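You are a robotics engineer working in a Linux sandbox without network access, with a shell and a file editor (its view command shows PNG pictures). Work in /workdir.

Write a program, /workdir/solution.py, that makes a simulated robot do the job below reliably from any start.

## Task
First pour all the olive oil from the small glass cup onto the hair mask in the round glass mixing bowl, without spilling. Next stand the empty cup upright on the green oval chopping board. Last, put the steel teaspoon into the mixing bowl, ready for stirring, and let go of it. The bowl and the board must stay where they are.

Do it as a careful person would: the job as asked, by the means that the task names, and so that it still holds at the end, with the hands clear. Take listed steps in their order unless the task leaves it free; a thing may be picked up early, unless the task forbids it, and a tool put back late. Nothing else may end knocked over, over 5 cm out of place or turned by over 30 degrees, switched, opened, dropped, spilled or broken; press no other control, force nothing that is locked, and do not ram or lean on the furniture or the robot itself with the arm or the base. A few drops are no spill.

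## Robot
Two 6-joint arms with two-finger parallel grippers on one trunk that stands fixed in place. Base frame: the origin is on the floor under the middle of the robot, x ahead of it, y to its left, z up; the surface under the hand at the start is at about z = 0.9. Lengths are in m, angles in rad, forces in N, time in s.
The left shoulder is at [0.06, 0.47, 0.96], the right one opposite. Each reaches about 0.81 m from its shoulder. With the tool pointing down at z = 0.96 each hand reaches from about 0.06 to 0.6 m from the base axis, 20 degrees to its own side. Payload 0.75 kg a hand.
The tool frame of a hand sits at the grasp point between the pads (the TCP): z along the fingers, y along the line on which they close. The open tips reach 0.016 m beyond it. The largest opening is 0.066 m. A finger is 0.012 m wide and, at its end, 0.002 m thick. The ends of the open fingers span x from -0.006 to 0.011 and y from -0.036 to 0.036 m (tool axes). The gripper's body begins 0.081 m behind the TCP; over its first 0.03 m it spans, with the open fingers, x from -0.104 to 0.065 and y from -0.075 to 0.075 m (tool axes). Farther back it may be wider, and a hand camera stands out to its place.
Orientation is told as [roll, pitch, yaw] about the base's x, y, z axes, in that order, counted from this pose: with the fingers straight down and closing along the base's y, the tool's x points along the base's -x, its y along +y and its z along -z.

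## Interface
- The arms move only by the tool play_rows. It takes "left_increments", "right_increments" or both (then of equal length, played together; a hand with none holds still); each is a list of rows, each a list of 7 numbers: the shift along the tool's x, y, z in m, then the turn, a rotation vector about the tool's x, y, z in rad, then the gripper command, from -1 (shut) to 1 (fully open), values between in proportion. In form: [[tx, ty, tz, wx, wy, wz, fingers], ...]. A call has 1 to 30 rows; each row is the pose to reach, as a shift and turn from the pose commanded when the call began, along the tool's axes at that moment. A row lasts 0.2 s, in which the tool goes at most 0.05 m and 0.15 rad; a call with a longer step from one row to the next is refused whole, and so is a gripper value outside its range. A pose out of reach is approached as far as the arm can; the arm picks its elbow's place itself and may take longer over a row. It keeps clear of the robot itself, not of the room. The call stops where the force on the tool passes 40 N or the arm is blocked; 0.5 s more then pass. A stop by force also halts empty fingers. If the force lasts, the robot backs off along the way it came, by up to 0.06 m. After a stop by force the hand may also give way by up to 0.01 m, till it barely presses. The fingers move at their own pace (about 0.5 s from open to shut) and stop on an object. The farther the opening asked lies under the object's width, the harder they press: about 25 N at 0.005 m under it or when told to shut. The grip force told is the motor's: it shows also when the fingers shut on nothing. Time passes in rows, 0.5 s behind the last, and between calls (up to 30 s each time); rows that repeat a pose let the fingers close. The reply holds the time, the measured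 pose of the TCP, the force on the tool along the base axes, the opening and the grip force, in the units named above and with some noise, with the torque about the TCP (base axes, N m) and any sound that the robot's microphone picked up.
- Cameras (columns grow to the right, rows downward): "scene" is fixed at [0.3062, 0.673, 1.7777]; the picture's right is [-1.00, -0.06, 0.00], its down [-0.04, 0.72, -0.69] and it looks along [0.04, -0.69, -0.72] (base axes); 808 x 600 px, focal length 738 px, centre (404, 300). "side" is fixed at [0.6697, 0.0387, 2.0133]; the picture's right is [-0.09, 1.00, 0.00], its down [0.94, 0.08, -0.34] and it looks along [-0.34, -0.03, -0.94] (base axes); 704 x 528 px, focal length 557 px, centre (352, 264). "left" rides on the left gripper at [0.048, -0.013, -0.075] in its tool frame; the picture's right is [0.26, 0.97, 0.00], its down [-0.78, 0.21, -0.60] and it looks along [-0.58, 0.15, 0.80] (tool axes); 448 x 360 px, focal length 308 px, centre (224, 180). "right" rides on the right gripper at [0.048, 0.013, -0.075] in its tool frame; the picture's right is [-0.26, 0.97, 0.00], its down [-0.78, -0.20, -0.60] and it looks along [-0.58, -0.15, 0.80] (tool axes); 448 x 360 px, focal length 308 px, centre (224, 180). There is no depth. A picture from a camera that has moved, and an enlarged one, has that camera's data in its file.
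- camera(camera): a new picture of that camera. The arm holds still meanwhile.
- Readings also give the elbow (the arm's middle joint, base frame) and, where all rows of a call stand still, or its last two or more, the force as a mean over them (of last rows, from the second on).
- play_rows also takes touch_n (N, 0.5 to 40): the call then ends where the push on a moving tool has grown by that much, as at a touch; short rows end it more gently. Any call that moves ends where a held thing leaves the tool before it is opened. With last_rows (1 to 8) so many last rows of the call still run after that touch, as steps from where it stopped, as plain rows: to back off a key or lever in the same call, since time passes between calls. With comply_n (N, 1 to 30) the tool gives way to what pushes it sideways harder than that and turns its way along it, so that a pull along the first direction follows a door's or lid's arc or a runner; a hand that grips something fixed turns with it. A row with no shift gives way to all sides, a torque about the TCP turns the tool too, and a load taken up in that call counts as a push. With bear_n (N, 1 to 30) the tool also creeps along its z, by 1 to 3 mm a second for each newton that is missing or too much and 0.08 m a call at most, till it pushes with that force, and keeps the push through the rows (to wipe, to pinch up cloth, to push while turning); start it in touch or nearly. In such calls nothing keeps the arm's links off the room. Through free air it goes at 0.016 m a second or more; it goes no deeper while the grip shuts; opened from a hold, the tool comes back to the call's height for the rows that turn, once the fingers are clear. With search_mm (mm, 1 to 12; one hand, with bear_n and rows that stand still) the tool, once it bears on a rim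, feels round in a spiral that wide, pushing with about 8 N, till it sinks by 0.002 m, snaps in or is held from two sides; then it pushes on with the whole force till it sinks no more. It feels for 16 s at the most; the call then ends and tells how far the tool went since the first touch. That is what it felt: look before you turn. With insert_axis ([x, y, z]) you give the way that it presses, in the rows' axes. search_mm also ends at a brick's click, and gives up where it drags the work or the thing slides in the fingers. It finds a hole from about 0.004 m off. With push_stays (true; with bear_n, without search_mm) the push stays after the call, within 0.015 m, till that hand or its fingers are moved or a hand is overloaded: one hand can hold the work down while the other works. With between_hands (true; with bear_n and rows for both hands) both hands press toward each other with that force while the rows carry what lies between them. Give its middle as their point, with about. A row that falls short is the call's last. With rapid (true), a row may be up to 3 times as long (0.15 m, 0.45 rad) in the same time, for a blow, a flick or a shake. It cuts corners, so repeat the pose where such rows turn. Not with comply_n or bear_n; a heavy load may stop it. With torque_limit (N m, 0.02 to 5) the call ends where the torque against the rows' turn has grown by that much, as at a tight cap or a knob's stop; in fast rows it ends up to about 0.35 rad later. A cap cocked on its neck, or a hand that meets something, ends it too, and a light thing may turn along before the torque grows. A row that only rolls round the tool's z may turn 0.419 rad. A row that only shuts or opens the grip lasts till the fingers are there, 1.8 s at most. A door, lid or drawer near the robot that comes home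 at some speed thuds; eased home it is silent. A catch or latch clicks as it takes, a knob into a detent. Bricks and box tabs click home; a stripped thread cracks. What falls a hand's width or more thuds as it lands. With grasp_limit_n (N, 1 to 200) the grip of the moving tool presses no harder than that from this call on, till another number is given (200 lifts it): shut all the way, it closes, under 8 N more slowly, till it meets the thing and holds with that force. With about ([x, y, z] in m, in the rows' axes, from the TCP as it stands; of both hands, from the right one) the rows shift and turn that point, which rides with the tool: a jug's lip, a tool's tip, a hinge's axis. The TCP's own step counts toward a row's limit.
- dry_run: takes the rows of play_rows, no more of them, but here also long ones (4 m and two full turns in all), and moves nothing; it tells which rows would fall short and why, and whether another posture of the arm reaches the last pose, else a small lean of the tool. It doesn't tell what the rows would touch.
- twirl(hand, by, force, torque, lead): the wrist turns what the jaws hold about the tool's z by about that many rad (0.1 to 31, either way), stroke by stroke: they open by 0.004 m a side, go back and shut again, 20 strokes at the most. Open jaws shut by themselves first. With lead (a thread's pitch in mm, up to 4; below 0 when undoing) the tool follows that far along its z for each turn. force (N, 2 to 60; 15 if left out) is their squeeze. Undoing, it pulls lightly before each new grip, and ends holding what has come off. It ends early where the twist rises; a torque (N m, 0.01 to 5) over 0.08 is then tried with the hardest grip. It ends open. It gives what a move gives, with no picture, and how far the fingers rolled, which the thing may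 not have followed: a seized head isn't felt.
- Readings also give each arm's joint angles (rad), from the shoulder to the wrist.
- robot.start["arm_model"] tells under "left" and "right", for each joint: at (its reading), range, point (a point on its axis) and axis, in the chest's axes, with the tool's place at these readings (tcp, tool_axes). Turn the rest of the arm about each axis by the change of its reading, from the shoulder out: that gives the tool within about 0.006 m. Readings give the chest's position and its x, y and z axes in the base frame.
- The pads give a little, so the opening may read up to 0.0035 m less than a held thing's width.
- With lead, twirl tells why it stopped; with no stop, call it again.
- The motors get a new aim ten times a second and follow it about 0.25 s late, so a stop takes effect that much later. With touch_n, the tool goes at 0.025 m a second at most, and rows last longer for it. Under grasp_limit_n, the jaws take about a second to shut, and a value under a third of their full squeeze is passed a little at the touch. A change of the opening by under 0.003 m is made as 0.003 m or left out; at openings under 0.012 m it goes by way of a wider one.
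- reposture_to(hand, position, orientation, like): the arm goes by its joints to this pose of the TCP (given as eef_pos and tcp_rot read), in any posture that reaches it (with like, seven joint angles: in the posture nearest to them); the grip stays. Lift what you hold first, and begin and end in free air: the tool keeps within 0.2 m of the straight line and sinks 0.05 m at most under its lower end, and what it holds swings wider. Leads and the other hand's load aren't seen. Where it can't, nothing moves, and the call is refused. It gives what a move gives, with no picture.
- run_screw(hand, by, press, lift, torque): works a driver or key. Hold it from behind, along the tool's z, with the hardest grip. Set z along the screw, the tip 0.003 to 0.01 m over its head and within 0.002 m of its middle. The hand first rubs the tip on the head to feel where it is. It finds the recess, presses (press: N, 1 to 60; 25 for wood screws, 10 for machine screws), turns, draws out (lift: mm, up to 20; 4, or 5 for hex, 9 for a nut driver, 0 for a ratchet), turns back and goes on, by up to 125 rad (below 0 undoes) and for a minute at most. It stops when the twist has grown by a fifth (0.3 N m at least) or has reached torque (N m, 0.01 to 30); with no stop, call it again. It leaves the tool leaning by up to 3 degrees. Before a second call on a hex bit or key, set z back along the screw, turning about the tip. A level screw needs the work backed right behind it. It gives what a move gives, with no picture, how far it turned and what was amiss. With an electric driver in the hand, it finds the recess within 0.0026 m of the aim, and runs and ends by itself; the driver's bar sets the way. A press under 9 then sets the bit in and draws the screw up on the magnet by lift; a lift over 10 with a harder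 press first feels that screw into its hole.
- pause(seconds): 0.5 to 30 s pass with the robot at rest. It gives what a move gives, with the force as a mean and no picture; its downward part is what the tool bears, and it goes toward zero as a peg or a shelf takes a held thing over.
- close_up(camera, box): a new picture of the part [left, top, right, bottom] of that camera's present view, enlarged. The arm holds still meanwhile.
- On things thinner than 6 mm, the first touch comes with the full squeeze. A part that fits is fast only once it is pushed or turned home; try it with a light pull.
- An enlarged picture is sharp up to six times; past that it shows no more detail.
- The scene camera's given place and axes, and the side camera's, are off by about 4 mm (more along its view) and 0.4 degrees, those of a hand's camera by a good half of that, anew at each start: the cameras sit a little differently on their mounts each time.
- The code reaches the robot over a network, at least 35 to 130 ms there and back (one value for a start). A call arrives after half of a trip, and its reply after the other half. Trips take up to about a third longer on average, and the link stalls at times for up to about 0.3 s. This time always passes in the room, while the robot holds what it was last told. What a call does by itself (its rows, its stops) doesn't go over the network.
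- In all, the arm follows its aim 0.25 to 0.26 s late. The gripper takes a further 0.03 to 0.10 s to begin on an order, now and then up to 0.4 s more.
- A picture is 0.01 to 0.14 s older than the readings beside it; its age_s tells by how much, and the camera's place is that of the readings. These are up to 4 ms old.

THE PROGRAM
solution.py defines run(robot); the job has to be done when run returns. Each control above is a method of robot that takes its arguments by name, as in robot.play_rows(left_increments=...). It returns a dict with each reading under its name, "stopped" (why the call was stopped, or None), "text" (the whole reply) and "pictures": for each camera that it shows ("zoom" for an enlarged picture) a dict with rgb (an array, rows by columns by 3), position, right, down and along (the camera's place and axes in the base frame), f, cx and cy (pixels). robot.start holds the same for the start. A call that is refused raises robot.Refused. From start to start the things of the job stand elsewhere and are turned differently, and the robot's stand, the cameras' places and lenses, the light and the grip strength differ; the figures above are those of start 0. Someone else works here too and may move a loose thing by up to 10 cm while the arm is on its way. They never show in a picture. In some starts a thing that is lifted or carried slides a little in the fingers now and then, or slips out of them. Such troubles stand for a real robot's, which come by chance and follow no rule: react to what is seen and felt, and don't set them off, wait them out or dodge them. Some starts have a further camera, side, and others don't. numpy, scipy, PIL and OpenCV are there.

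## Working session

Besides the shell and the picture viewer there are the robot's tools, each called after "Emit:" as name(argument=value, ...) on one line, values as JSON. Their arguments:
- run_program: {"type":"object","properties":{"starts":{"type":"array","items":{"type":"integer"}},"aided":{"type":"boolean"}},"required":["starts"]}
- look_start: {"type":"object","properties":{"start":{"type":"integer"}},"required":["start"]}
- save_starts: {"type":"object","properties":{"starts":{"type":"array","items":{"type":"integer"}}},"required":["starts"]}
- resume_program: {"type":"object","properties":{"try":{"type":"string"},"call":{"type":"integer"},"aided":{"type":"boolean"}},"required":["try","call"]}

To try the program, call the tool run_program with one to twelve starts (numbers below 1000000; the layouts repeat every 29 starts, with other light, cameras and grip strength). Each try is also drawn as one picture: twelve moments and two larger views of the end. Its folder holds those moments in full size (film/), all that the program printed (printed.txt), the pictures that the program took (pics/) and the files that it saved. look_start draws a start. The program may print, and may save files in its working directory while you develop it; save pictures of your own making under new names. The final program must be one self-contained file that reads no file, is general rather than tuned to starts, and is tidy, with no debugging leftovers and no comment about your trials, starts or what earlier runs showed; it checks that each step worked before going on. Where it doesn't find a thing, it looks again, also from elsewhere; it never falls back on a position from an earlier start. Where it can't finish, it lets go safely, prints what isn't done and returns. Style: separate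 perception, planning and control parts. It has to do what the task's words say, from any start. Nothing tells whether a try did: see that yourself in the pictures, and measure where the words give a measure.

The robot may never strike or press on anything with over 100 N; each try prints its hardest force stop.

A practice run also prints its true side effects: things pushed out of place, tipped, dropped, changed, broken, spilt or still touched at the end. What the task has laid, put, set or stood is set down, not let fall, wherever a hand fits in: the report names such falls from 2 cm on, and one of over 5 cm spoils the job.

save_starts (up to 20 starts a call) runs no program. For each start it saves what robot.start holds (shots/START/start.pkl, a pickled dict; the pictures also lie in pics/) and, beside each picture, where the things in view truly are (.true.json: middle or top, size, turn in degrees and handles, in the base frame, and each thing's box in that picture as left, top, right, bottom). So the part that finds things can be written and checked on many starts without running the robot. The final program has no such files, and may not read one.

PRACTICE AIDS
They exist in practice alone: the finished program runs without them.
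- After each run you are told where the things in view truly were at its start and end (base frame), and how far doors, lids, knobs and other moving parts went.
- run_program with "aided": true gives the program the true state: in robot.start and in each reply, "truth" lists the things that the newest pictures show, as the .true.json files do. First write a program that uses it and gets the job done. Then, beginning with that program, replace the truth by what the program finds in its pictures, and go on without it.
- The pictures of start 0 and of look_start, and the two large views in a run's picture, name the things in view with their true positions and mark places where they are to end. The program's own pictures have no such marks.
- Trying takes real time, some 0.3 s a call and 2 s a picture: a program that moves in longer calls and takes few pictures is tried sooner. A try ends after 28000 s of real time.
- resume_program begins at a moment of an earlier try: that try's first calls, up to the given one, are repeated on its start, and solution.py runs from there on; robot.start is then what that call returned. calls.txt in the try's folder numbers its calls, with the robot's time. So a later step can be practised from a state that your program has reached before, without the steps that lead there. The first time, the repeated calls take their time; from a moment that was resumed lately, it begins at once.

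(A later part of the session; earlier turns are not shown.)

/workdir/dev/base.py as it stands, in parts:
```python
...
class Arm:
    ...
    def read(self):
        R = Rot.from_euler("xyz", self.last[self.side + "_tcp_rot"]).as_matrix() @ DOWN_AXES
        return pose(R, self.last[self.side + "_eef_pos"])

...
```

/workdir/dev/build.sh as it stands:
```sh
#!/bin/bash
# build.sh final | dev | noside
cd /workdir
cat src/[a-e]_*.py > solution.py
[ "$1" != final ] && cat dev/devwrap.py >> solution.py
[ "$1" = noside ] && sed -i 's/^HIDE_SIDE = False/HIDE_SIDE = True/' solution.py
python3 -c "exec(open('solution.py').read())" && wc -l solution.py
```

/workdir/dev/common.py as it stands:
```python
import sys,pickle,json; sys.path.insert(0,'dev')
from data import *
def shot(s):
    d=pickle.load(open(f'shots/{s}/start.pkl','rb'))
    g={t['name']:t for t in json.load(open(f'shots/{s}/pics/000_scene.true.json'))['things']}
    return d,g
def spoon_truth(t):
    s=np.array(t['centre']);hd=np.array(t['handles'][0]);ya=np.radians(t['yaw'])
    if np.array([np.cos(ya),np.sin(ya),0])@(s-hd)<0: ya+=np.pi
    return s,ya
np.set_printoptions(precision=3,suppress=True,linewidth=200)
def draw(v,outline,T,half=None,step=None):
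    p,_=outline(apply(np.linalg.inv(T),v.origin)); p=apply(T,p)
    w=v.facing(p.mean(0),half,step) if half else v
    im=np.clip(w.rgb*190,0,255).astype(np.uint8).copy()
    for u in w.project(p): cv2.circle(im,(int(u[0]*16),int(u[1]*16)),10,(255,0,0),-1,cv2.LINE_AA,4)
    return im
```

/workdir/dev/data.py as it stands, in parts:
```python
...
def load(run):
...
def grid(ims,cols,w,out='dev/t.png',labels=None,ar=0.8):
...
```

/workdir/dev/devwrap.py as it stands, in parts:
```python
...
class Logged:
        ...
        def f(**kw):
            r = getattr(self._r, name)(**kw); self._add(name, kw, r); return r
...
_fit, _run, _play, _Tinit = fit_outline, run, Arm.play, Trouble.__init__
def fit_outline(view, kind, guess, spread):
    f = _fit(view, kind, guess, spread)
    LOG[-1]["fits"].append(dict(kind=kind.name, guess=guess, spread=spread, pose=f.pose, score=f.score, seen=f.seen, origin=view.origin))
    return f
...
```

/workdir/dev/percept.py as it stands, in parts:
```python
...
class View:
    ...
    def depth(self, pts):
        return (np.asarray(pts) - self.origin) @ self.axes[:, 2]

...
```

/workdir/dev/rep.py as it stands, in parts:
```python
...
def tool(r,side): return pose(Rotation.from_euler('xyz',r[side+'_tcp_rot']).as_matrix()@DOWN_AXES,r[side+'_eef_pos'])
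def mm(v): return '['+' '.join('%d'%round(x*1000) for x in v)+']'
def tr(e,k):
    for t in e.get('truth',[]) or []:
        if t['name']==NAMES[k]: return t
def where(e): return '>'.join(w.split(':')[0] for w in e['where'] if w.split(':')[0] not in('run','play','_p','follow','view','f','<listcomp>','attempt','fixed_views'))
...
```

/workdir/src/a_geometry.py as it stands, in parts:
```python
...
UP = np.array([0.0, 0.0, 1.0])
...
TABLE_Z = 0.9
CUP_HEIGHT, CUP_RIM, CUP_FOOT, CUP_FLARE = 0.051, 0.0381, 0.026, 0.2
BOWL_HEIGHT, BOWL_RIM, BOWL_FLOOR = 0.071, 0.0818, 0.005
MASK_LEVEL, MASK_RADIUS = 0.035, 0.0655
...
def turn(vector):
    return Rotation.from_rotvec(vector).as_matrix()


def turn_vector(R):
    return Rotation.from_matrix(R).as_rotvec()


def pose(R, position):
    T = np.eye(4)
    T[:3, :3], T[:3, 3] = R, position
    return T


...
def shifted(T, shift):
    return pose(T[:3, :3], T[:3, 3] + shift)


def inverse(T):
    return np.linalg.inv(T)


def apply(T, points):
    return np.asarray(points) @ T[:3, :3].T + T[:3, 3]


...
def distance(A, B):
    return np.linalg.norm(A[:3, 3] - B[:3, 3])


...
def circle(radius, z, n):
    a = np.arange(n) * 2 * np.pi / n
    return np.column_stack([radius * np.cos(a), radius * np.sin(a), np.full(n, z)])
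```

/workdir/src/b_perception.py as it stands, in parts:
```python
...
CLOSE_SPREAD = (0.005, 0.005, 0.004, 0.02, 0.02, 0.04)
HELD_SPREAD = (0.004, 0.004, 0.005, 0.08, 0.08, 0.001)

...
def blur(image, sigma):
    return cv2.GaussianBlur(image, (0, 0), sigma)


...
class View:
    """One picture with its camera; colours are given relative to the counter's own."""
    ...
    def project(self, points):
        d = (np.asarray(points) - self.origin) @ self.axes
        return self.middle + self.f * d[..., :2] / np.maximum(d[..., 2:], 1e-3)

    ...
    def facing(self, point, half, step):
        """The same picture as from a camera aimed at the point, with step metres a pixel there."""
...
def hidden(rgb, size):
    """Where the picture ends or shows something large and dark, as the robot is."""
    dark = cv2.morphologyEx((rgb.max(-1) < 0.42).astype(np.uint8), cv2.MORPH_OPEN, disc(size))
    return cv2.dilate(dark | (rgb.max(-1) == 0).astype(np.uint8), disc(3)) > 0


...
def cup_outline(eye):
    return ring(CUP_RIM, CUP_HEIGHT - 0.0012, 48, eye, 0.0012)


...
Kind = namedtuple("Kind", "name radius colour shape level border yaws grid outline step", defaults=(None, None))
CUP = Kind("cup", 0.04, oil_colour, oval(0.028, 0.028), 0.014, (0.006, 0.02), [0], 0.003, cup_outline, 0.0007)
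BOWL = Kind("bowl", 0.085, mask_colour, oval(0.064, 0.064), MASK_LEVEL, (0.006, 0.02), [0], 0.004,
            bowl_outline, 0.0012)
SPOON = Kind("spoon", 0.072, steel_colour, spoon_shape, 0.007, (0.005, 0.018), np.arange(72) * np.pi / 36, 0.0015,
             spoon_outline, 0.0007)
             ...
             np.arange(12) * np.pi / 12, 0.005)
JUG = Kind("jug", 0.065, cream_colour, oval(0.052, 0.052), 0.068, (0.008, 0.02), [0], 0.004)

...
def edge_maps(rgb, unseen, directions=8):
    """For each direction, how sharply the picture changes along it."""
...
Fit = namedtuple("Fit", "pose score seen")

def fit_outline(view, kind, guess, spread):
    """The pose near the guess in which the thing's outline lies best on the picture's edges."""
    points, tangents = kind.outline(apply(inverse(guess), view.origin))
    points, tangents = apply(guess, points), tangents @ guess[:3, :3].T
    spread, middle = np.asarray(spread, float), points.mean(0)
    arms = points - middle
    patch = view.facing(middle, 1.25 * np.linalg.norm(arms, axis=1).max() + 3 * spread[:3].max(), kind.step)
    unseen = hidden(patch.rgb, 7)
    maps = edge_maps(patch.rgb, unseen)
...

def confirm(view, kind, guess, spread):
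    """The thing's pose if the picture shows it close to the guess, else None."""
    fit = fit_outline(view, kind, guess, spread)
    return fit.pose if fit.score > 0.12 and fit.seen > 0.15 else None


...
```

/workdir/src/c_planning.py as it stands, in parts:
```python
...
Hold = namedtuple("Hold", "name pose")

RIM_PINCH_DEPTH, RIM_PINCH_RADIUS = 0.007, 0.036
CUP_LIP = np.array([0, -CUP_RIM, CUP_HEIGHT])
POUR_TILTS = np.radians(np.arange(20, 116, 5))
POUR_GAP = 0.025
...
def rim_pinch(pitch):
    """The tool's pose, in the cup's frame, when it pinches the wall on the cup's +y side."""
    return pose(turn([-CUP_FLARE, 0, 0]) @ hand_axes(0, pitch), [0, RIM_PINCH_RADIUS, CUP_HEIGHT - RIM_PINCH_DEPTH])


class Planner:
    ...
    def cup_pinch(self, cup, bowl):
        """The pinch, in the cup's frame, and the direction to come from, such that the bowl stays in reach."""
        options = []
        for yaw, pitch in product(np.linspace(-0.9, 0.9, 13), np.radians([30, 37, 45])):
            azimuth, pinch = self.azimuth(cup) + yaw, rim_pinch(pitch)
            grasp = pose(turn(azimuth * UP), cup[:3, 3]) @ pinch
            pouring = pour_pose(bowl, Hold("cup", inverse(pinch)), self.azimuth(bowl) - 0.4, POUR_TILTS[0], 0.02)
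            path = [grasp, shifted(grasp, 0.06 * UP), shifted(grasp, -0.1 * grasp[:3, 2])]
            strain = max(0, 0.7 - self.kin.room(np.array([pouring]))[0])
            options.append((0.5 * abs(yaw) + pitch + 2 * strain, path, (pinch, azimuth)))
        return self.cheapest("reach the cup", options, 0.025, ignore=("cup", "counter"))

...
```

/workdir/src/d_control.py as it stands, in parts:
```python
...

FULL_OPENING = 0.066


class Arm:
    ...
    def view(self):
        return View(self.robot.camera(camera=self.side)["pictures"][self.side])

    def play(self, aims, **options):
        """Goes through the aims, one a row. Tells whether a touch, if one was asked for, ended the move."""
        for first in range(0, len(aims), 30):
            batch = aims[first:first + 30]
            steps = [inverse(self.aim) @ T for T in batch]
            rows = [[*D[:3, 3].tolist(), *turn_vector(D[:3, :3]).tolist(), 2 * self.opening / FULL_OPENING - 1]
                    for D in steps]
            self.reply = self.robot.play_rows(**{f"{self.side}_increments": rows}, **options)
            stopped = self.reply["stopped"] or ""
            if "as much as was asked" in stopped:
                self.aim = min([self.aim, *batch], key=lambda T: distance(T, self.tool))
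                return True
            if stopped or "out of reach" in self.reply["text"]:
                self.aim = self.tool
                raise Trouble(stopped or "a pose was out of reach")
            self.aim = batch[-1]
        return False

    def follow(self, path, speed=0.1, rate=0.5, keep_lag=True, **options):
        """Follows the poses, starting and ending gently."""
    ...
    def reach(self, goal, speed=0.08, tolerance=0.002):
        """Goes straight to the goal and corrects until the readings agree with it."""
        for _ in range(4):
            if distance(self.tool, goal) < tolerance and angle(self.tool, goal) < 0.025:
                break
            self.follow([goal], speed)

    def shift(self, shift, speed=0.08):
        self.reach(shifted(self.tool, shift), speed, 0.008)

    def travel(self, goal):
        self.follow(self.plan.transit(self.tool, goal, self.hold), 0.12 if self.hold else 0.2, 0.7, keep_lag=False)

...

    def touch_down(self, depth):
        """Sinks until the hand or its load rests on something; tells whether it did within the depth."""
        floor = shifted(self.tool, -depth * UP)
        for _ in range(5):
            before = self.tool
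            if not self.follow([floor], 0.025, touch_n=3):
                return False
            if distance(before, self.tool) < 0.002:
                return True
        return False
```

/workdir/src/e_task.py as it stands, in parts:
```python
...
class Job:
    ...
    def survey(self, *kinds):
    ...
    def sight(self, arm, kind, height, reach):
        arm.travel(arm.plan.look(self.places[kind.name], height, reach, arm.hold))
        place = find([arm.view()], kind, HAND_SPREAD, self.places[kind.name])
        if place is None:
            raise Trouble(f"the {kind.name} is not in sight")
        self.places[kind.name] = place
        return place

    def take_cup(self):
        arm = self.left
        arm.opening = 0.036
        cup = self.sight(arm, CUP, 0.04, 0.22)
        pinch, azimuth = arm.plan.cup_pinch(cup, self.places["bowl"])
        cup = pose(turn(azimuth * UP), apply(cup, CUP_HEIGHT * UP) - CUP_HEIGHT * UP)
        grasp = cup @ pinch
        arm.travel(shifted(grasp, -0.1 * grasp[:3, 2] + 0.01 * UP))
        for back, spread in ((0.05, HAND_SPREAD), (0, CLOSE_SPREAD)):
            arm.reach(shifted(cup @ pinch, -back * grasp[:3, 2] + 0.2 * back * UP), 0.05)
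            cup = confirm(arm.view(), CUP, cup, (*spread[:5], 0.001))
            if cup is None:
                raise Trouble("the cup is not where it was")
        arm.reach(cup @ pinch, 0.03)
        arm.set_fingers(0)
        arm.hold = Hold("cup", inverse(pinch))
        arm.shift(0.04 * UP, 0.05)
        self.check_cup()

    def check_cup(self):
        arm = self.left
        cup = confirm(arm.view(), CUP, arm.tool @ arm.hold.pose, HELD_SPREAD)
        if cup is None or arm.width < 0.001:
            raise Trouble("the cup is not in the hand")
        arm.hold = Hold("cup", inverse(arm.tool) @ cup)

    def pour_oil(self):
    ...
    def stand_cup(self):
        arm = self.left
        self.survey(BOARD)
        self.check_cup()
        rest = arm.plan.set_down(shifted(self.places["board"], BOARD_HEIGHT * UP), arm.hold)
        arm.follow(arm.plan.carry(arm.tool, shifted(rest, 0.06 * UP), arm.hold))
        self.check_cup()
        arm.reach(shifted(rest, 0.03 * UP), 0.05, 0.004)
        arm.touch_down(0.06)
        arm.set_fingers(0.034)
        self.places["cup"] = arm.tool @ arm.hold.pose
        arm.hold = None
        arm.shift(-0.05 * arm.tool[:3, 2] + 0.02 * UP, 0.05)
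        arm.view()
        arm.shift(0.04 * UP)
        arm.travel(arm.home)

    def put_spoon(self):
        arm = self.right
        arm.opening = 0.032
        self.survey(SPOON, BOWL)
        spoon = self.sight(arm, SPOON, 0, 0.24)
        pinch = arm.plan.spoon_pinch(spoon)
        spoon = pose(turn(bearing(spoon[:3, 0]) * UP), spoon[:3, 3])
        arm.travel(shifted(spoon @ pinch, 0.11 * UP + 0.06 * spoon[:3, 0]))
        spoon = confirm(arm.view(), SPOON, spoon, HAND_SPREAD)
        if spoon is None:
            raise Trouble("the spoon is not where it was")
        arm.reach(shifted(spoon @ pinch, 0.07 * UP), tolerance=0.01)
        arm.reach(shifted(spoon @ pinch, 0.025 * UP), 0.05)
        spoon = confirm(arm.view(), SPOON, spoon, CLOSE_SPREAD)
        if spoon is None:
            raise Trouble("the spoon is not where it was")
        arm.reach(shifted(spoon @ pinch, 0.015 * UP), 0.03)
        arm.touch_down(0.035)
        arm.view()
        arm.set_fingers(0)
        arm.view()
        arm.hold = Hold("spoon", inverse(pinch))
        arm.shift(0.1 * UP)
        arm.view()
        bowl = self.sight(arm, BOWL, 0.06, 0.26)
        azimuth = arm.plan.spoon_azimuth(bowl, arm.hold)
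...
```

```bash
cd /workdir; python3 - <<'E'
import re
p='src/b_perception.py'; s=open(p).read()
a=s.index('def fit_outline'); b=s.index('def confirm')
s=s[:a]+'''def fit_outline(view, kind, guess, spread, pivot=None):
    """The pose near the guess in which the thing's outline lies best on the picture's edges.

    The spread counts along and about the pivot's axes; by default these are the base's, at the outline's middle."""
    points, tangents = kind.outline(apply(inverse(guess), view.origin))
    points, tangents = apply(guess, points), tangents @ guess[:3, :3].T
    spread, middle = np.asarray(spread, float), points.mean(0)
    pivot = pose(np.eye(3), middle) if pivot is None else pivot
    arms = apply(inverse(pivot), points)
    half = 1.25 * np.linalg.norm(points - middle, axis=1).max() + 3 * spread[:3].max()
    patch = view.facing(middle, half, kind.step)
    unseen = hidden(patch.rgb, 7)
    maps = edge_maps(patch.rgb, unseen)
    size, start = len(unseen), patch.project(points)
    normals = (patch.project(points + 1e-4 * tangents) - start) @ [[0, 1], [-1, 0]]
    normals /= np.linalg.norm(normals, axis=1, keepdims=True)
    rows = np.float32(size * (np.round(np.arctan2(normals[:, 1], normals[:, 0]) / np.pi * len(maps)) % len(maps)))

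    def pixels(changes):
        moved = apply(pivot, changes[:, None, :3] + arms @ turn(changes[:, 3:]).transpose(0, 2, 1))
        return np.clip(patch.project(moved), 0, size - 1).astype(np.float32)

    def match(changes, stack):
        uv = pixels(changes)
        return cv2.remap(stack, uv[..., 0], uv[..., 1] + rows, cv2.INTER_LINEAR).mean(1)

    def merit(changes, stack):
        return match(changes, stack) - 0.0015 * ((changes / spread) ** 2).sum(1)

    jacobian = ((pixels(np.eye(6) * 1e-3) - start) * normals).sum(-1) / 1e-3
    random = np.random.default_rng(0)
    x = random.normal(size=(8000, 6)) * spread
    for sigma, keep in ((3.0, 80), (1.5, 40), (0.7, 15)):
        toll = TOLL / (sigma + 0.3)
        stack = np.vstack([np.where(unseen, 0, blur(m, sigma) - blur(m, sigma + 4) - toll) for m in maps])
        shape = np.linalg.inv(jacobian @ jacobian.T / len(points) / sigma ** 2 + np.diag(2 / spread ** 2))
        x = x[np.argsort(-merit(x, stack))[:keep]]
        for scale in (1.0, 1.0, 0.7, 0.7, 0.5, 0.4, 0.3, 0.2):
            tries = x[:, None] + scale * random.normal(size=(keep, 24, 6)) @ np.linalg.cholesky(shape).T
            tries[:, 0] = x
            x = tries[np.arange(keep), merit(tries.reshape(-1, 6), stack).reshape(keep, -1).argmax(1)]
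    best = x[merit(x, stack).argmax()]
    u, v = np.round(pixels(best[None])[0]).astype(int).T
    seen = 1 - unseen[v, u].mean()
    score = (match(best[None], stack)[0] + toll * seen) / max(seen, 0.25)
    return Fit(pivot @ pose(turn(best[3:]), best[:3]) @ inverse(pivot) @ guess, float(score), seen)


'''+s[b:]
s=s.replace('HELD_SPREAD = (0.004, 0.004, 0.005, 0.08, 0.08, 0.001)','HELD_SPREAD = (0.003, 0.0015, 0.003, 0.04, 0.08, 0.04)\nTOLL = 0.08')
open(p,'w').write(s)
E
cat > dev/t_held.py <<'E'
exec(open('dev/rep.py').read().split("if __name__")[0])
TOLL=float(sys.argv[1])
ims=[];lab=[]
P=[(.2, 37, .007), (.06, 37, .007), (.06, 45, .007), (.2, 45, .007), (.13, 45, .002), (.13, 45, .012), (.13, 30, .007)]
jobs=[('007_start2',i,p) for i,p in zip([22,46,66,91,110,131,150],P)]+[('007_start7',i,p) for i,p in zip([19,35,56,74,92,112,130],P)]+[('006_start2',i,P[0]) for i in (23,26,30,34,40,46,48)]
C={}
for run,i,(CUP_FLARE,pitch,RIM_PINCH_DEPTH) in jobs:
    L=C.setdefault(run,None) or load('runs/'+run); C[run]=L; e=L[i]; T=tool(e['reading'],'left'); v=View(e['pictures']['left'])
    fl=CUP_FLARE; CUP_FLARE=.11
    g=T@inverse(rim_pinch(np.radians(pitch))); f=fit_outline(v,CUP,g,HELD_SPREAD,T); D=inverse(g)@f.pose; H=inverse(f.pose)@T
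    t=tr(e['reading'],'cup')
    print(run,i,(fl,pitch,RIM_PINCH_DEPTH),'%.2f %.2f'%f[1:],'rot',np.degrees(turn_vector(D[:3,:3])).round(),'tcp',mm([np.hypot(*H[:2,3]),.051-H[2,3]]),'tilt est %.0f'%np.degrees(np.arccos(f.pose[2,2])),'true',t['tilt'])
    im=e['pictures']['left']['rgb'].copy(); pts,_=cup_outline(apply(inverse(f.pose),v.origin))
    for u in v.project(apply(f.pose,pts)): cv2.circle(im,(int(u[0]*16),int(u[1]*16)),20,(255,0,0),-1,cv2.LINE_AA,4)
    ims.append(im[:240,:300]);lab.append(f'{run[-1]} {i}')
grid(ims,6,300,labels=lab)
E
python3 dev/t_held.py 0.08
```

```text
007_start2 22 (0.2, 37, 0.007) 0.26 0.33 rot [ 2. -4.  0.] tcp [35 7] tilt est 5 true 4
007_start2 46 (0.06, 37, 0.007) 0.27 0.34 rot [ 2. -7.  1.] tcp [34 7] tilt est 10 true 4
007_start2 66 (0.06, 45, 0.007) 0.25 0.33 rot [ 1. -9. -1.] tcp [36 8] tilt est 11 true 6
007_start2 91 (0.2, 45, 0.007) 0.25 0.34 rot [-2. -4.  1.] tcp [35 4] tilt est 7 true 8
007_start2 110 (0.13, 45, 0.002) 0.22 0.67 rot [ 5. 17. -1.] tcp [36 -2] tilt est 17 true 2
007_start2 131 (0.13, 45, 0.012) 0.17 0.38 rot [ 2. -5.  1.] tcp [35 10] tilt est 5 true 13
007_start2 150 (0.13, 30, 0.007) 0.32 0.25 rot [ 0. -6. -0.] tcp [36 5] tilt est 6 true 4
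007_start7 19 (0.2, 37, 0.007) 0.27 0.48 rot [ 8. -2.  1.] tcp [34 6] tilt est 5 true 2
007_start7 35 (0.06, 37, 0.007) 0.28 0.30 rot [ 1. -5. -1.] tcp [36 5] tilt est 7 true 3
007_start7 56 (0.06, 45, 0.007) 0.27 0.38 rot [ 1. -6.  3.] tcp [34 8] tilt est 8 true 3
007_start7 74 (0.2, 45, 0.007) 0.30 0.42 rot [ 3. -5. -1.] tcp [35 7] tilt est 7 true 4
007_start7 92 (0.13, 45, 0.002) 0.29 0.43 rot [-1. -0. -1.] tcp [36 2] tilt est 3 true 4
007_start7 112 (0.13, 45, 0.012) 0.23 0.39 rot [ 3. -4. -3.] tcp [33 13] tilt est 7 true 8
007_start7 130 (0.13, 30, 0.007) 0.27 0.30 rot [ 2. -5.  2.] tcp [35 8] tilt est 8 true 2
006_start2 23 (0.2, 37, 0.007) 0.22 0.36 rot [ 1. -3. -0.] tcp [37 -1] tilt est 4 true 8
006_start2 26 (0.2, 37, 0.007) 0.29 0.29 rot [  2. -12.   1.] tcp [33 9] tilt est 11 true 6
006_start2 30 (0.2, 37, 0.007) 0.24 0.32 rot [-0. -7. -1.] tcp [35 4] tilt est 28 true 24
006_start2 34 (0.2, 37, 0.007) 0.23 0.43 rot [ 1. -0.  1.] tcp [38 -2] tilt est 70 true 65
006_start2 40 (0.2, 37, 0.007) 0.23 0.34 rot [ 1. -4. -1.] tcp [36 4] tilt est 104 true 100
006_start2 46 (0.2, 37, 0.007) 0.26 0.35 rot [ 4. -1. -2.] tcp [35 3] tilt est 33 true 21
006_start2 48 (0.2, 37, 0.007) 0.28 0.33 rot [-1. -8. -1.] tcp [37 3] tilt est 17 true 19
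```

View /workdir/dev/t.png

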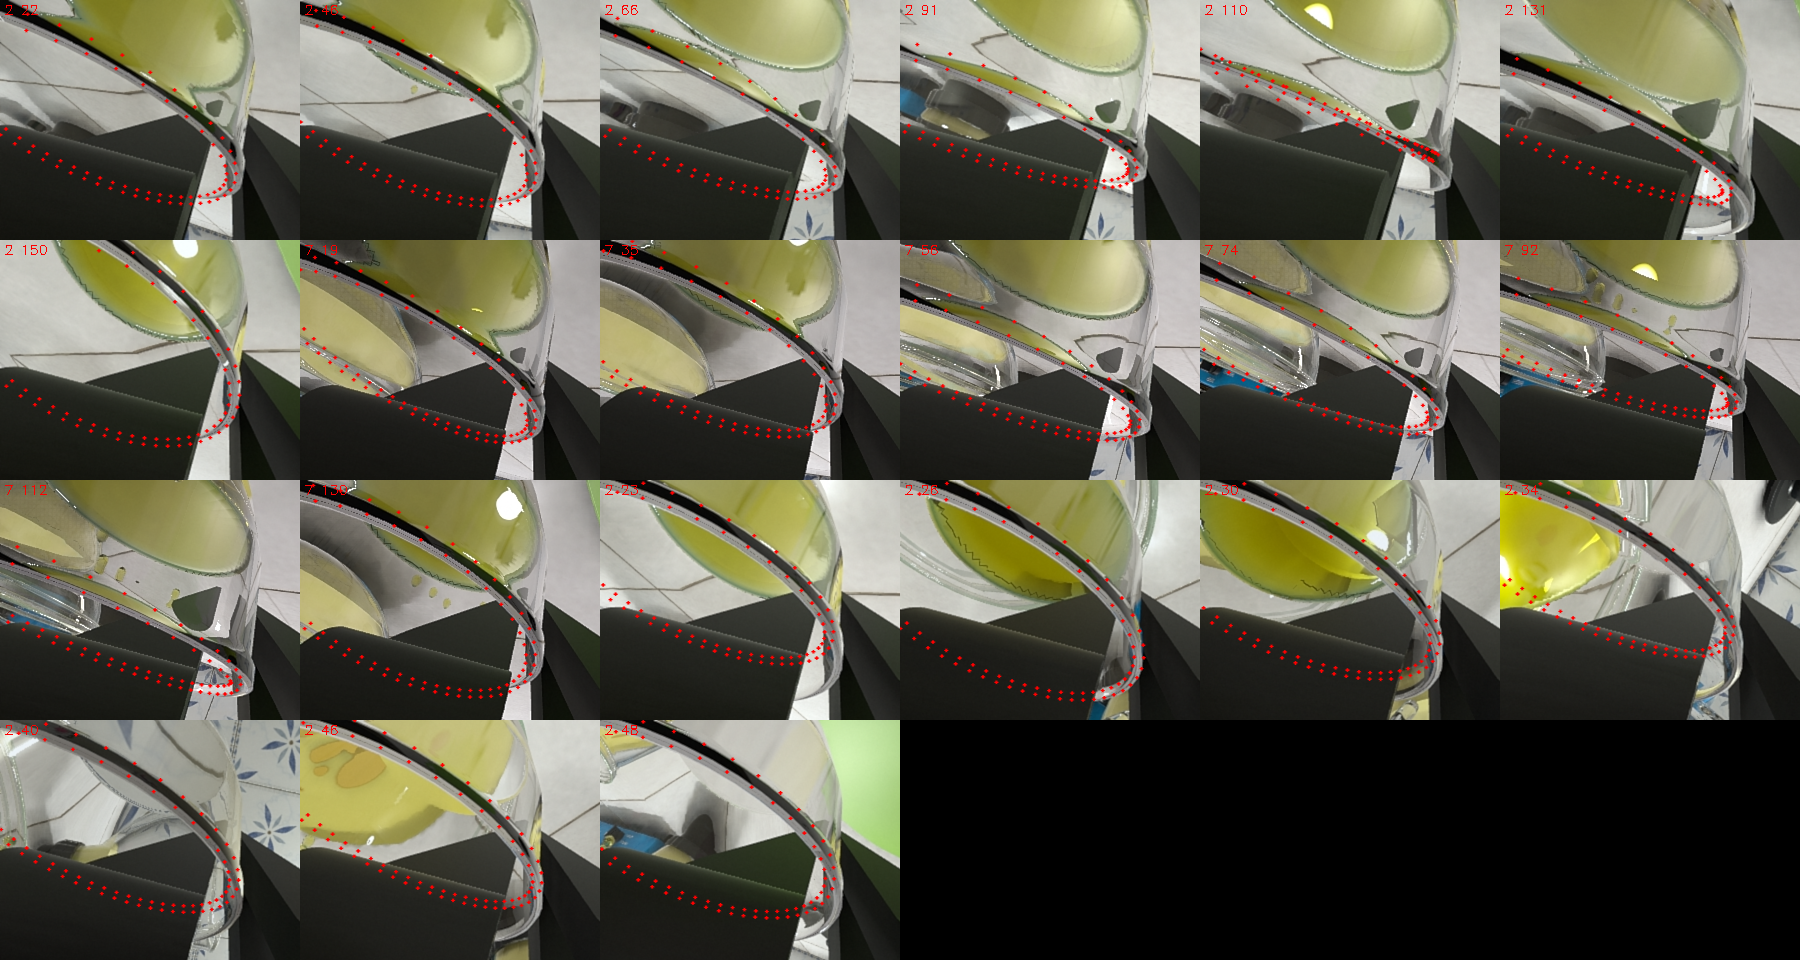

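```bash
cd /workdir; python3 - <<'E'
def sub(p,*pairs):
    s=open(p).read()
    for a,b in pairs:
        assert s.count(a)==1,(p,a,s.count(a)); s=s.replace(a,b)
    open(p,'w').write(s)
sub('src/a_geometry.py',('0.026, 0.2\n','0.026, 0.11\n'))
sub('src/b_perception.py',('\nTOLL = 0.08',''),('toll = TOLL /','toll = 0.06 /'),
 ('def confirm(view, kind, guess, spread):','def confirm(view, kind, guess, spread, pivot=None):'),('fit = fit_outline(view, kind, guess, spread)\n','fit = fit_outline(view, kind, guess, spread, pivot)\n'),
 ('JUG = Kind("jug", 0.065, cream_colour','JUG = Kind("jug", 0.065, mask_colour'))
sub('src/c_planning.py',('0.007, 0.036','0.004, 0.035'),('np.radians([30, 37, 45])','np.radians([32, 38, 44])'),('np.arange(20, 116, 5)','np.arange(25, 116, 5)'))
s=open('src/d_control.py').read(); a=s.index('    def touch_down')
s=s[:a]+'''    def touch_down(self, free, depth):
        """Sinks by free, then in small steps until the hand stays behind; tells whether it did within the depth."""
        self.follow([shifted(self.tool, -free * UP)], 0.04)
        for _ in range(int(depth / PROBE_STEP)):
            before = self.tool[2, 3]
            self.play([shifted(self.aim, -PROBE_STEP * share * UP) for share in (0.5, 1)])
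            if before - self.tool[2, 3] < 0.25 * PROBE_STEP:
                self.play([shifted(self.aim, PROBE_STEP * UP)])
                return True
        return False


'''
open('src/d_control.py','w').write(s)
sub('src/d_control.py',('FULL_OPENING = 0.066','FULL_OPENING = 0.066\nPROBE_STEP = 0.004'),
('''            stopped = self.reply["stopped"] or ""
            if "as much as was asked" in stopped:
                self.aim = min([self.aim, *batch], key=lambda T: distance(T, self.tool))
                return True
            if stopped or''','''            stopped = self.reply["stopped"]
            if stopped or'''),('''            self.aim = batch[-1]
        return False''','''            self.aim = batch[-1]'''))
sub('src/e_task.py',('''        arm.opening = 0.036
        cup = self.sight(arm, CUP, 0.04, 0.22)
''','''        cup = self.sight(arm, CUP, 0.04, 0.22)
        arm.opening = 0.036
'''),('''arm.tool @ arm.hold.pose, HELD_SPREAD)''','''arm.tool @ arm.hold.pose, HELD_SPREAD, arm.tool)'''),
('''        arm.hold = Hold("cup", inverse(arm.tool) @ cup)\n''',''),
('''        arm.reach(shifted(rest, 0.03 * UP), 0.05, 0.004)
        arm.touch_down(0.06)''','''        arm.reach(shifted(rest, 0.04 * UP), 0.05, 0.006)
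        arm.touch_down(0.015, 0.05)'''),
('''        arm.opening = 0.032
        self.survey(SPOON, BOWL)
        spoon = self.sight(arm, SPOON, 0, 0.24)
''','''        self.survey(SPOON, BOWL)
        spoon = self.sight(arm, SPOON, 0, 0.26)
'''),('''        arm.reach(shifted(spoon @ pinch, 0.07 * UP), tolerance=0.01)''','''        arm.opening = 0.032
        arm.reach(shifted(spoon @ pinch, 0.07 * UP), tolerance=0.01)'''),
('''0.025 * UP), 0.05)''','''0.035 * UP), 0.05, 0.004)'''),
('''        arm.reach(shifted(spoon @ pinch, 0.015 * UP), 0.03)
        arm.touch_down(0.035)''','''        arm.reach(shifted(spoon @ pinch, 0.024 * UP), 0.03)
        arm.touch_down(0.014, 0.03)'''),
('''        arm.view()
        arm.shift(0.04 * UP)
        arm.travel(arm.home)


def run''','''        arm.view()
        arm.shift(0.04 * UP)
        arm.travel(arm.home)
        self.survey()


def run'''))
sub('dev/devwrap.py',('def fit_outline(view, kind, guess, spread):','def fit_outline(view, kind, guess, spread, pivot=None):'),('_fit(view, kind, guess, spread)','_fit(view, kind, guess, spread, pivot)'))
E
cat > dev/ed.py <<'E'
def sub(p,*pairs):
    s=open(p).read()
    for a,b in pairs:
        assert s.count(a)==1,(p,a,s.count(a)); s=s.replace(a,b)
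    open(p,'w').write(s)
def between(p,a,b,new):
    s=open(p).read(); i=s.index(a); j=s.index(b,i) if b else len(s)
    open(p,'w').write(s[:i]+new+s[j:])
E
dev/build.sh dev
```

```text
850 solution.py
```

Emit:
run_program(starts=[0,1,3,4,5,10], aided=true)

```text
start 0: the program ran to its end; ended at 115 s after 81 calls; force stops 0; side effects: teaspoon was dropped, not set down; teaspoon was let fall 5 cm into its place; picture: runs/008_start0/film.png
truly, at the start (base frame, m): small glass cup middle [0.392, 0.056, 0.925], turned -1.0 degrees; glass mixing bowl middle [0.424, -0.084, 0.936], turned 3.0 degrees; green chopping board top [0.485, 0.24, 0.905], turned 0.0 degrees; teaspoon middle [0.443, -0.383, 0.907], turned -7.0 degrees; probe thermometer middle [0.525, -0.64, 0.907], turned -90.0 degrees; piece of avocado middle [0.571, 0.516, 0.917], turned -150.0 degrees; piece of avocado middle [0.565, 0.563, 0.915], turned -70.0 degrees; inner ring knob middle [0.621, -0.444, 0.958], turned to 0.0 degrees (shut 0.0, open 150.0); oval chopping board middle [0.47, 0.238, 0.902], turned 0.0 degrees; piece of avocado middle [0.605, 0.545, 0.917], turned -15.0 degrees; side plate middle [0.6, 0.54, 0.91], turned -90.0 degrees; piece of avocado middle [0.622, 0.505, 0.917], turned 60.0 degrees; piece of avocado middle [0.614, 0.583, 0.919], turned 140.0 degrees; piece of avocado middle [0.646, 0.535, 0.917], turned -80.0 degrees; outer ring knob middle [0.591, -0.742, 0.958], turned to 0.0 degrees (shut 0.0, open 150.0); slice of banana middle [0.585, 0.713, 0.915], turned -11.0 degrees
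truly, at the end (base frame, m): small glass cup middle [0.479, 0.235, 0.93], turned 21.0 degrees; glass mixing bowl middle [0.424, -0.084, 0.936], turned 3.0 degrees; green chopping board top [0.485, 0.24, 0.905], turned 0.0 degrees; teaspoon middle [0.401, -0.374, 0.907], turned -14.0 degrees; inner ring knob middle [0.621, -0.444, 0.958], turned to 0.0 degrees (shut 0.0, open 150.0); probe thermometer middle [0.525, -0.64, 0.907], turned -90.0 degrees; blender jug middle [0.661, -0.217, 1.011], turned -15.0 degrees; piece of avocado middle [0.571, 0.516, 0.917], turned -150.0 degrees; piece of avocado middle [0.565, 0.563, 0.915], turned -70.0 degrees; oval chopping board middle [0.47, 0.238, 0.902], turned 0.0 degrees; piece of avocado middle [0.605, 0.545, 0.917], turned -15.0 degrees; side plate middle [0.6, 0.54, 0.91], turned -90.0 degrees; piece of avocado middle [0.622, 0.505, 0.917], turned 60.0 degrees; outer ring knob middle [0.591, -0.742, 0.958], turned to 0.0 degrees (shut 0.0, open 150.0); piece of avocado middle [0.614, 0.583, 0.919], turned 140.0 degrees; piece of avocado middle [0.646, 0.535, 0.917], turned -80.0 degrees
truly, parts that move: inner ring knob turns from 0 (shut) to 150 (open) degrees: 0 at the start, 0 to 0 on the way, 0 at the end; outer ring knob turns from 0 (shut) to 150 (open) degrees: 0 at the start, 0 to 0 on the way, 0 at the end; blender speed dial turns from 0 (shut) to 100 (open) degrees: 0 at the start, 0 to 0 on the way, 0 at the end
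trouble at 81 stopped in row 10 (right hand): the held thing left the tool; the commanded pose is now the measured
Not done: put_spoon stopped in row 10 (right hand): the held thing left the tool; the commanded pose is now the measured one

start 1: the program ran to its end; ended at 139 s after 102 calls; force stops 0; side effects: none; picture: runs/008_start1/film.png
truly, at the start (base frame, m): small glass cup middle [0.532, 0.1, 0.925], turned -113.0 degrees; glass mixing bowl middle [0.47, -0.05, 0.936], turned -90.0 degrees; green chopping board top [0.485, 0.29, 0.905], turned 0.0 degrees; teaspoon middle [0.325, -0.262, 0.907], turned 172.0 degrees; probe thermometer middle [0.525, -0.59, 0.907], turned -90.0 degrees; oval chopping board middle [0.47, 0.288, 0.902], turned 0.0 degrees; piece of avocado middle [0.571, 0.566, 0.917], turned -150.0 degrees; inner ring knob middle [0.621, -0.394, 0.958], turned to 0.0 degrees (shut 0.0, open 150.0); piece of avocado middle [0.565, 0.613, 0.915], turned -70.0 degrees; side plate middle [0.6, 0.59, 0.91], turned -90.0 degrees; piece of avocado middle [0.605, 0.595, 0.917], turned -15.0 degrees; piece of avocado middle [0.622, 0.555, 0.917], turned 60.0 degrees; outer ring knob middle [0.591, -0.692, 0.958], turned to 0.0 degrees (shut 0.0, open 150.0); piece of avocado middle [0.614, 0.633, 0.919], turned 140.0 degrees; piece of avocado middle [0.646, 0.585, 0.917], turned -80.0 degrees
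truly, at the end (base frame, m): small glass cup middle [0.46, 0.284, 0.93], turned -99.0 degrees; glass mixing bowl middle [0.47, -0.05, 0.936], turned -90.0 degrees; green chopping board top [0.485, 0.29, 0.905], turned 0.0 degrees; teaspoon middle [0.502, -0.024, 0.948], turned -140.0 degrees; probe thermometer middle [0.525, -0.59, 0.907], turned -90.0 degrees; oval chopping board middle [0.47, 0.288, 0.902], turned 0.0 degrees; piece of avocado middle [0.571, 0.566, 0.917], turned -150.0 degrees; inner ring knob middle [0.621, -0.394, 0.958], turned to 0.0 degrees (shut 0.0, open 150.0); piece of avocado middle [0.565, 0.613, 0.915], turned -70.0 degrees; side plate middle [0.6, 0.59, 0.91], turned -90.0 degrees; piece of avocado middle [0.605, 0.595, 0.917], turned -15.0 degrees; piece of avocado middle [0.622, 0.555, 0.917], turned 60.0 degrees; outer ring knob middle [0.591, -0.692, 0.958], turned to 0.0 degrees (shut 0.0, open 150.0); piece of avocado middle [0.614, 0.633, 0.919], turned 140.0 degrees; piece of avocado middle [0.646, 0.585, 0.917], turned -80.0 degrees
truly, parts that move: inner ring knob turns from 0 (shut) to 150 (open) degrees: 0 at the start, 0 to 0 on the way, 0 at the end; outer ring knob turns from 0 (shut) to 150 (open) degrees: 0 at the start, 0 to 0 on the way, 0 at the end; blender speed dial turns from 0 (shut) to 100 (open) degrees: 0 at the start, 0 to 0 on the way, 0 at the end; blender drive coupling turns from 0 (shut) to 360 (open) degrees: -0 at the start, -0 to -0 on the way, -0 at the end

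start 3: the program ran to its end; ended at 146 s after 102 calls; force stops 0; side effects: none; picture: runs/008_start3/film.png
truly, at the start (base frame, m): small glass cup middle [0.477, 0.103, 0.925], turned -108.0 degrees; glass mixing bowl middle [0.47, -0.05, 0.936], turned -90.0 degrees; green chopping board top [0.485, 0.29, 0.905], turned 0.0 degrees; teaspoon middle [0.482, -0.218, 0.907], turned -73.0 degrees; probe thermometer middle [0.525, -0.59, 0.907], turned -90.0 degrees; oval chopping board middle [0.47, 0.288, 0.902], turned 0.0 degrees; piece of avocado middle [0.571, 0.566, 0.917], turned -150.0 degrees; piece of avocado middle [0.565, 0.613, 0.915], turned -70.0 degrees; inner ring knob middle [0.621, -0.394, 0.958], turned to 0.0 degrees (shut 0.0, open 150.0); side plate middle [0.6, 0.59, 0.91], turned -90.0 degrees; piece of avocado middle [0.605, 0.595, 0.917], turned -15.0 degrees; piece of avocado middle [0.622, 0.555, 0.917], turned 60.0 degrees; outer ring knob middle [0.591, -0.692, 0.958], turned to 0.0 degrees (shut 0.0, open 150.0); piece of avocado middle [0.614, 0.633, 0.919], turned 140.0 degrees; piece of avocado middle [0.646, 0.585, 0.917], turned -80.0 degrees
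truly, at the end (base frame, m): small glass cup middle [0.482, 0.29, 0.93], turned -88.0 degrees; glass mixing bowl middle [0.47, -0.05, 0.936], turned -90.0 degrees; green chopping board top [0.485, 0.29, 0.905], turned 0.0 degrees; teaspoon middle [0.492, -0.017, 0.947], turned -137.0 degrees; probe thermometer middle [0.525, -0.59, 0.907], turned -90.0 degrees; oval chopping board middle [0.47, 0.288, 0.902], turned 0.0 degrees; piece of avocado middle [0.571, 0.566, 0.917], turned -150.0 degrees; inner ring knob middle [0.621, -0.394, 0.958], turned to 0.0 degrees (shut 0.0, open 150.0); piece of avocado middle [0.565, 0.613, 0.915], turned -70.0 degrees; side plate middle [0.6, 0.59, 0.91], turned -90.0 degrees; piece of avocado middle [0.605, 0.595, 0.917], turned -15.0 degrees; piece of avocado middle [0.622, 0.555, 0.917], turned 60.0 degrees; piece of avocado middle [0.614, 0.633, 0.919], turned 140.0 degrees; piece of avocado middle [0.646, 0.585, 0.917], turned -80.0 degrees
truly, parts that move: inner ring knob turns from 0 (shut) to 150 (open) degrees: 0 at the start, 0 to 0 on the way, 0 at the end; outer ring knob turns from 0 (shut) to 150 (open) degrees: 0 at the start, 0 to 0 on the way, 0 at the end; blender speed dial turns from 0 (shut) to 100 (open) degrees: 0 at the start, 0 to 0 on the way, 0 at the end; blender drive coupling turns from 0 (shut) to 360 (open) degrees: -0 at the start, -0 to -0 on the way, -0 at the end

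start 4: the program ran to its end; ended at 155 s after 106 calls; force stops 0; side effects: none; picture: runs/008_start4/film.png
truly, at the start (base frame, m): small glass cup middle [0.45, 0.145, 0.925], turned -4.0 degrees; glass mixing bowl middle [0.47, 0.0, 0.936], turned -90.0 degrees; green chopping board top [0.485, 0.34, 0.905], turned 0.0 degrees; teaspoon middle [0.43, -0.282, 0.907], turned 15.0 degrees; oval chopping board middle [0.47, 0.338, 0.902], turned 0.0 degrees; probe thermometer middle [0.525, -0.54, 0.907], turned -90.0 degrees; piece of avocado middle [0.571, 0.616, 0.917], turned -150.0 degrees; outer ring knob middle [0.591, -0.642, 0.958], turned to 0.0 degrees (shut 0.0, open 150.0); inner ring knob middle [0.621, -0.344, 0.958], turned to 0.0 degrees (shut 0.0, open 150.0); piece of avocado middle [0.565, 0.663, 0.915], turned -70.0 degrees; piece of avocado middle [0.622, 0.605, 0.917], turned 60.0 degrees; side plate middle [0.6, 0.64, 0.91], turned -90.0 degrees; piece of avocado middle [0.605, 0.645, 0.917], turned -15.0 degrees
truly, at the end (base frame, m): small glass cup middle [0.488, 0.335, 0.93], turned 24.0 degrees; glass mixing bowl middle [0.47, 0.0, 0.936], turned -90.0 degrees; green chopping board top [0.485, 0.34, 0.905], turned 0.0 degrees; teaspoon middle [0.5, 0.039, 0.95], turned -132.0 degrees; probe thermometer middle [0.525, -0.54, 0.907], turned -90.0 degrees; oval chopping board middle [0.47, 0.338, 0.902], turned 0.0 degrees; outer ring knob middle [0.591, -0.642, 0.958], turned to 0.0 degrees (shut 0.0, open 150.0); inner ring knob middle [0.621, -0.344, 0.958], turned to 0.0 degrees (shut 0.0, open 150.0)
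truly, parts that move: outer ring knob turns from 0 (shut) to 150 (open) degrees: 0 at the start, 0 to 0 on the way, 0 at the end; inner ring knob turns from 0 (shut) to 150 (open) degrees: 0 at the start, 0 to 0 on the way, 0 at the end; blender speed dial turns from 0 (shut) to 100 (open) degrees: 0 at the start, 0 to 0 on the way, 0 at the end; blender drive coupling turns from 0 (shut) to 360 (open) degrees: -0 at the start, -0 to -0 on the way, -0 at the end

start 5: the program ran to its end; ended at 104 s after 74 calls; force stops 0; side effects: none; picture: runs/008_start5/film.png
truly, at the start (base frame, m): small glass cup middle [0.43, 0.095, 0.925], turned 104.0 degrees; glass mixing bowl middle [0.446, -0.093, 0.936], turned 86.0 degrees; green chopping board top [0.485, 0.29, 0.905], turned 0.0 degrees; teaspoon middle [0.393, -0.262, 0.907], turned -144.0 degrees; probe thermometer middle [0.525, -0.59, 0.907], turned -90.0 degrees; oval chopping board middle [0.47, 0.288, 0.902], turned 0.0 degrees; piece of avocado middle [0.571, 0.566, 0.917], turned -150.0 degrees; inner ring knob middle [0.621, -0.394, 0.958], turned to 0.0 degrees (shut 0.0, open 150.0); piece of avocado middle [0.565, 0.613, 0.915], turned -70.0 degrees; side plate middle [0.6, 0.59, 0.91], turned -90.0 degrees; piece of avocado middle [0.605, 0.595, 0.917], turned -15.0 degrees; piece of avocado middle [0.622, 0.555, 0.917], turned 60.0 degrees; outer ring knob middle [0.591, -0.692, 0.958], turned to 0.0 degrees (shut 0.0, open 150.0); piece of avocado middle [0.614, 0.633, 0.919], turned 140.0 degrees; piece of avocado middle [0.646, 0.585, 0.917], turned -80.0 degrees
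truly, at the end (base frame, m): small glass cup middle [0.472, 0.285, 0.93], turned 151.0 degrees; glass mixing bowl middle [0.446, -0.093, 0.936], turned 86.0 degrees; green chopping board top [0.485, 0.29, 0.905], turned 0.0 degrees; teaspoon middle [0.4, -0.348, 0.907], turned -132.0 degrees; inner ring knob middle [0.621, -0.394, 0.958], turned to 0.0 degrees (shut 0.0, open 150.0); blender jug middle [0.661, -0.167, 1.011], turned -15.0 degrees; probe thermometer middle [0.525, -0.59, 0.907], turned -90.0 degrees; oval chopping board middle [0.47, 0.288, 0.902], turned 0.0 degrees; piece of avocado middle [0.571, 0.566, 0.917], turned -150.0 degrees; piece of avocado middle [0.565, 0.613, 0.915], turned -70.0 degrees; side plate middle [0.6, 0.59, 0.91], turned -90.0 degrees; piece of avocado middle [0.605, 0.595, 0.917], turned -15.0 degrees; piece of avocado middle [0.622, 0.555, 0.917], turned 60.0 degrees; piece of avocado middle [0.614, 0.633, 0.919], turned 140.0 degrees; piece of avocado middle [0.646, 0.585, 0.917], turned -80.0 degrees
truly, parts that move: inner ring knob turns from 0 (shut) to 150 (open) degrees: 0 at the start, 0 to 0 on the way, 0 at the end; outer ring knob turns from 0 (shut) to 150 (open) degrees: 0 at the start, 0 to 0 on the way, 0 at the end; blender speed dial turns from 0 (shut) to 100 (open) degrees: 0 at the start, 0 to 0 on the way, 0 at the end
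trouble at 74 the spoon is not where it was
Not done: put_spoon the spoon is not where it was

start 10: the program ran to its end; ended at 145 s after 104 calls; force stops 0; side effects: none; picture: runs/008_start10/film.png
truly, at the start (base frame, m): small glass cup middle [0.509, 0.043, 0.925], turned 6.0 degrees; glass mixing bowl middle [0.47, -0.1, 0.936], turned -90.0 degrees; green chopping board top [0.485, 0.24, 0.905], turned 0.0 degrees; teaspoon middle [0.449, -0.273, 0.907], turned -62.0 degrees; probe thermometer middle [0.525, -0.64, 0.907], turned -90.0 degrees; piece of avocado middle [0.571, 0.516, 0.917], turned -150.0 degrees; piece of avocado middle [0.565, 0.563, 0.915], turned -70.0 degrees; inner ring knob middle [0.621, -0.444, 0.958], turned to 0.0 degrees (shut 0.0, open 150.0); oval chopping board middle [0.47, 0.238, 0.902], turned 0.0 degrees; piece of avocado middle [0.605, 0.545, 0.917], turned -15.0 degrees; side plate middle [0.6, 0.54, 0.91], turned -90.0 degrees; piece of avocado middle [0.622, 0.505, 0.917], turned 60.0 degrees; piece of avocado middle [0.614, 0.583, 0.919], turned 140.0 degrees; piece of avocado middle [0.646, 0.535, 0.917], turned -80.0 degrees; slice of banana middle [0.554, 0.734, 0.915], turned 63.0 degrees; outer ring knob middle [0.591, -0.742, 0.958], turned to 0.0 degrees (shut 0.0, open 150.0)
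truly, at the end (base frame, m): small glass cup middle [0.467, 0.239, 0.93], turned 6.0 degrees; glass mixing bowl middle [0.47, -0.1, 0.936], turned -90.0 degrees; green chopping board top [0.485, 0.24, 0.905], turned 0.0 degrees; teaspoon middle [0.508, -0.077, 0.949], turned -139.0 degrees; probe thermometer middle [0.525, -0.64, 0.907], turned -90.0 degrees; piece of avocado middle [0.571, 0.516, 0.917], turned -150.0 degrees; piece of avocado middle [0.565, 0.563, 0.915], turned -70.0 degrees; inner ring knob middle [0.621, -0.444, 0.958], turned to 0.0 degrees (shut 0.0, open 150.0); oval chopping board middle [0.47, 0.238, 0.902], turned 0.0 degrees; piece of avocado middle [0.605, 0.545, 0.917], turned -15.0 degrees; side plate middle [0.6, 0.54, 0.91], turned -90.0 degrees; piece of avocado middle [0.622, 0.505, 0.917], turned 60.0 degrees; piece of avocado middle [0.614, 0.583, 0.919], turned 140.0 degrees; piece of avocado middle [0.646, 0.535, 0.917], turned -80.0 degrees; slice of banana middle [0.554, 0.734, 0.915], turned 63.0 degrees; outer ring knob middle [0.591, -0.742, 0.958], turned to 0.0 degrees (shut 0.0, open 150.0)
truly, parts that move: inner ring knob turns from 0 (shut) to 150 (open) degrees: 0 at the start, 0 to 0 on the way, 0 at the end; outer ring knob turns from 0 (shut) to 150 (open) degrees: 0 at the start, 0 to 0 on the way, 0 at the end; blender speed dial turns from 0 (shut) to 100 (open) degrees: 0 at the start, 0 to 0 on the way, 0 at the end
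```

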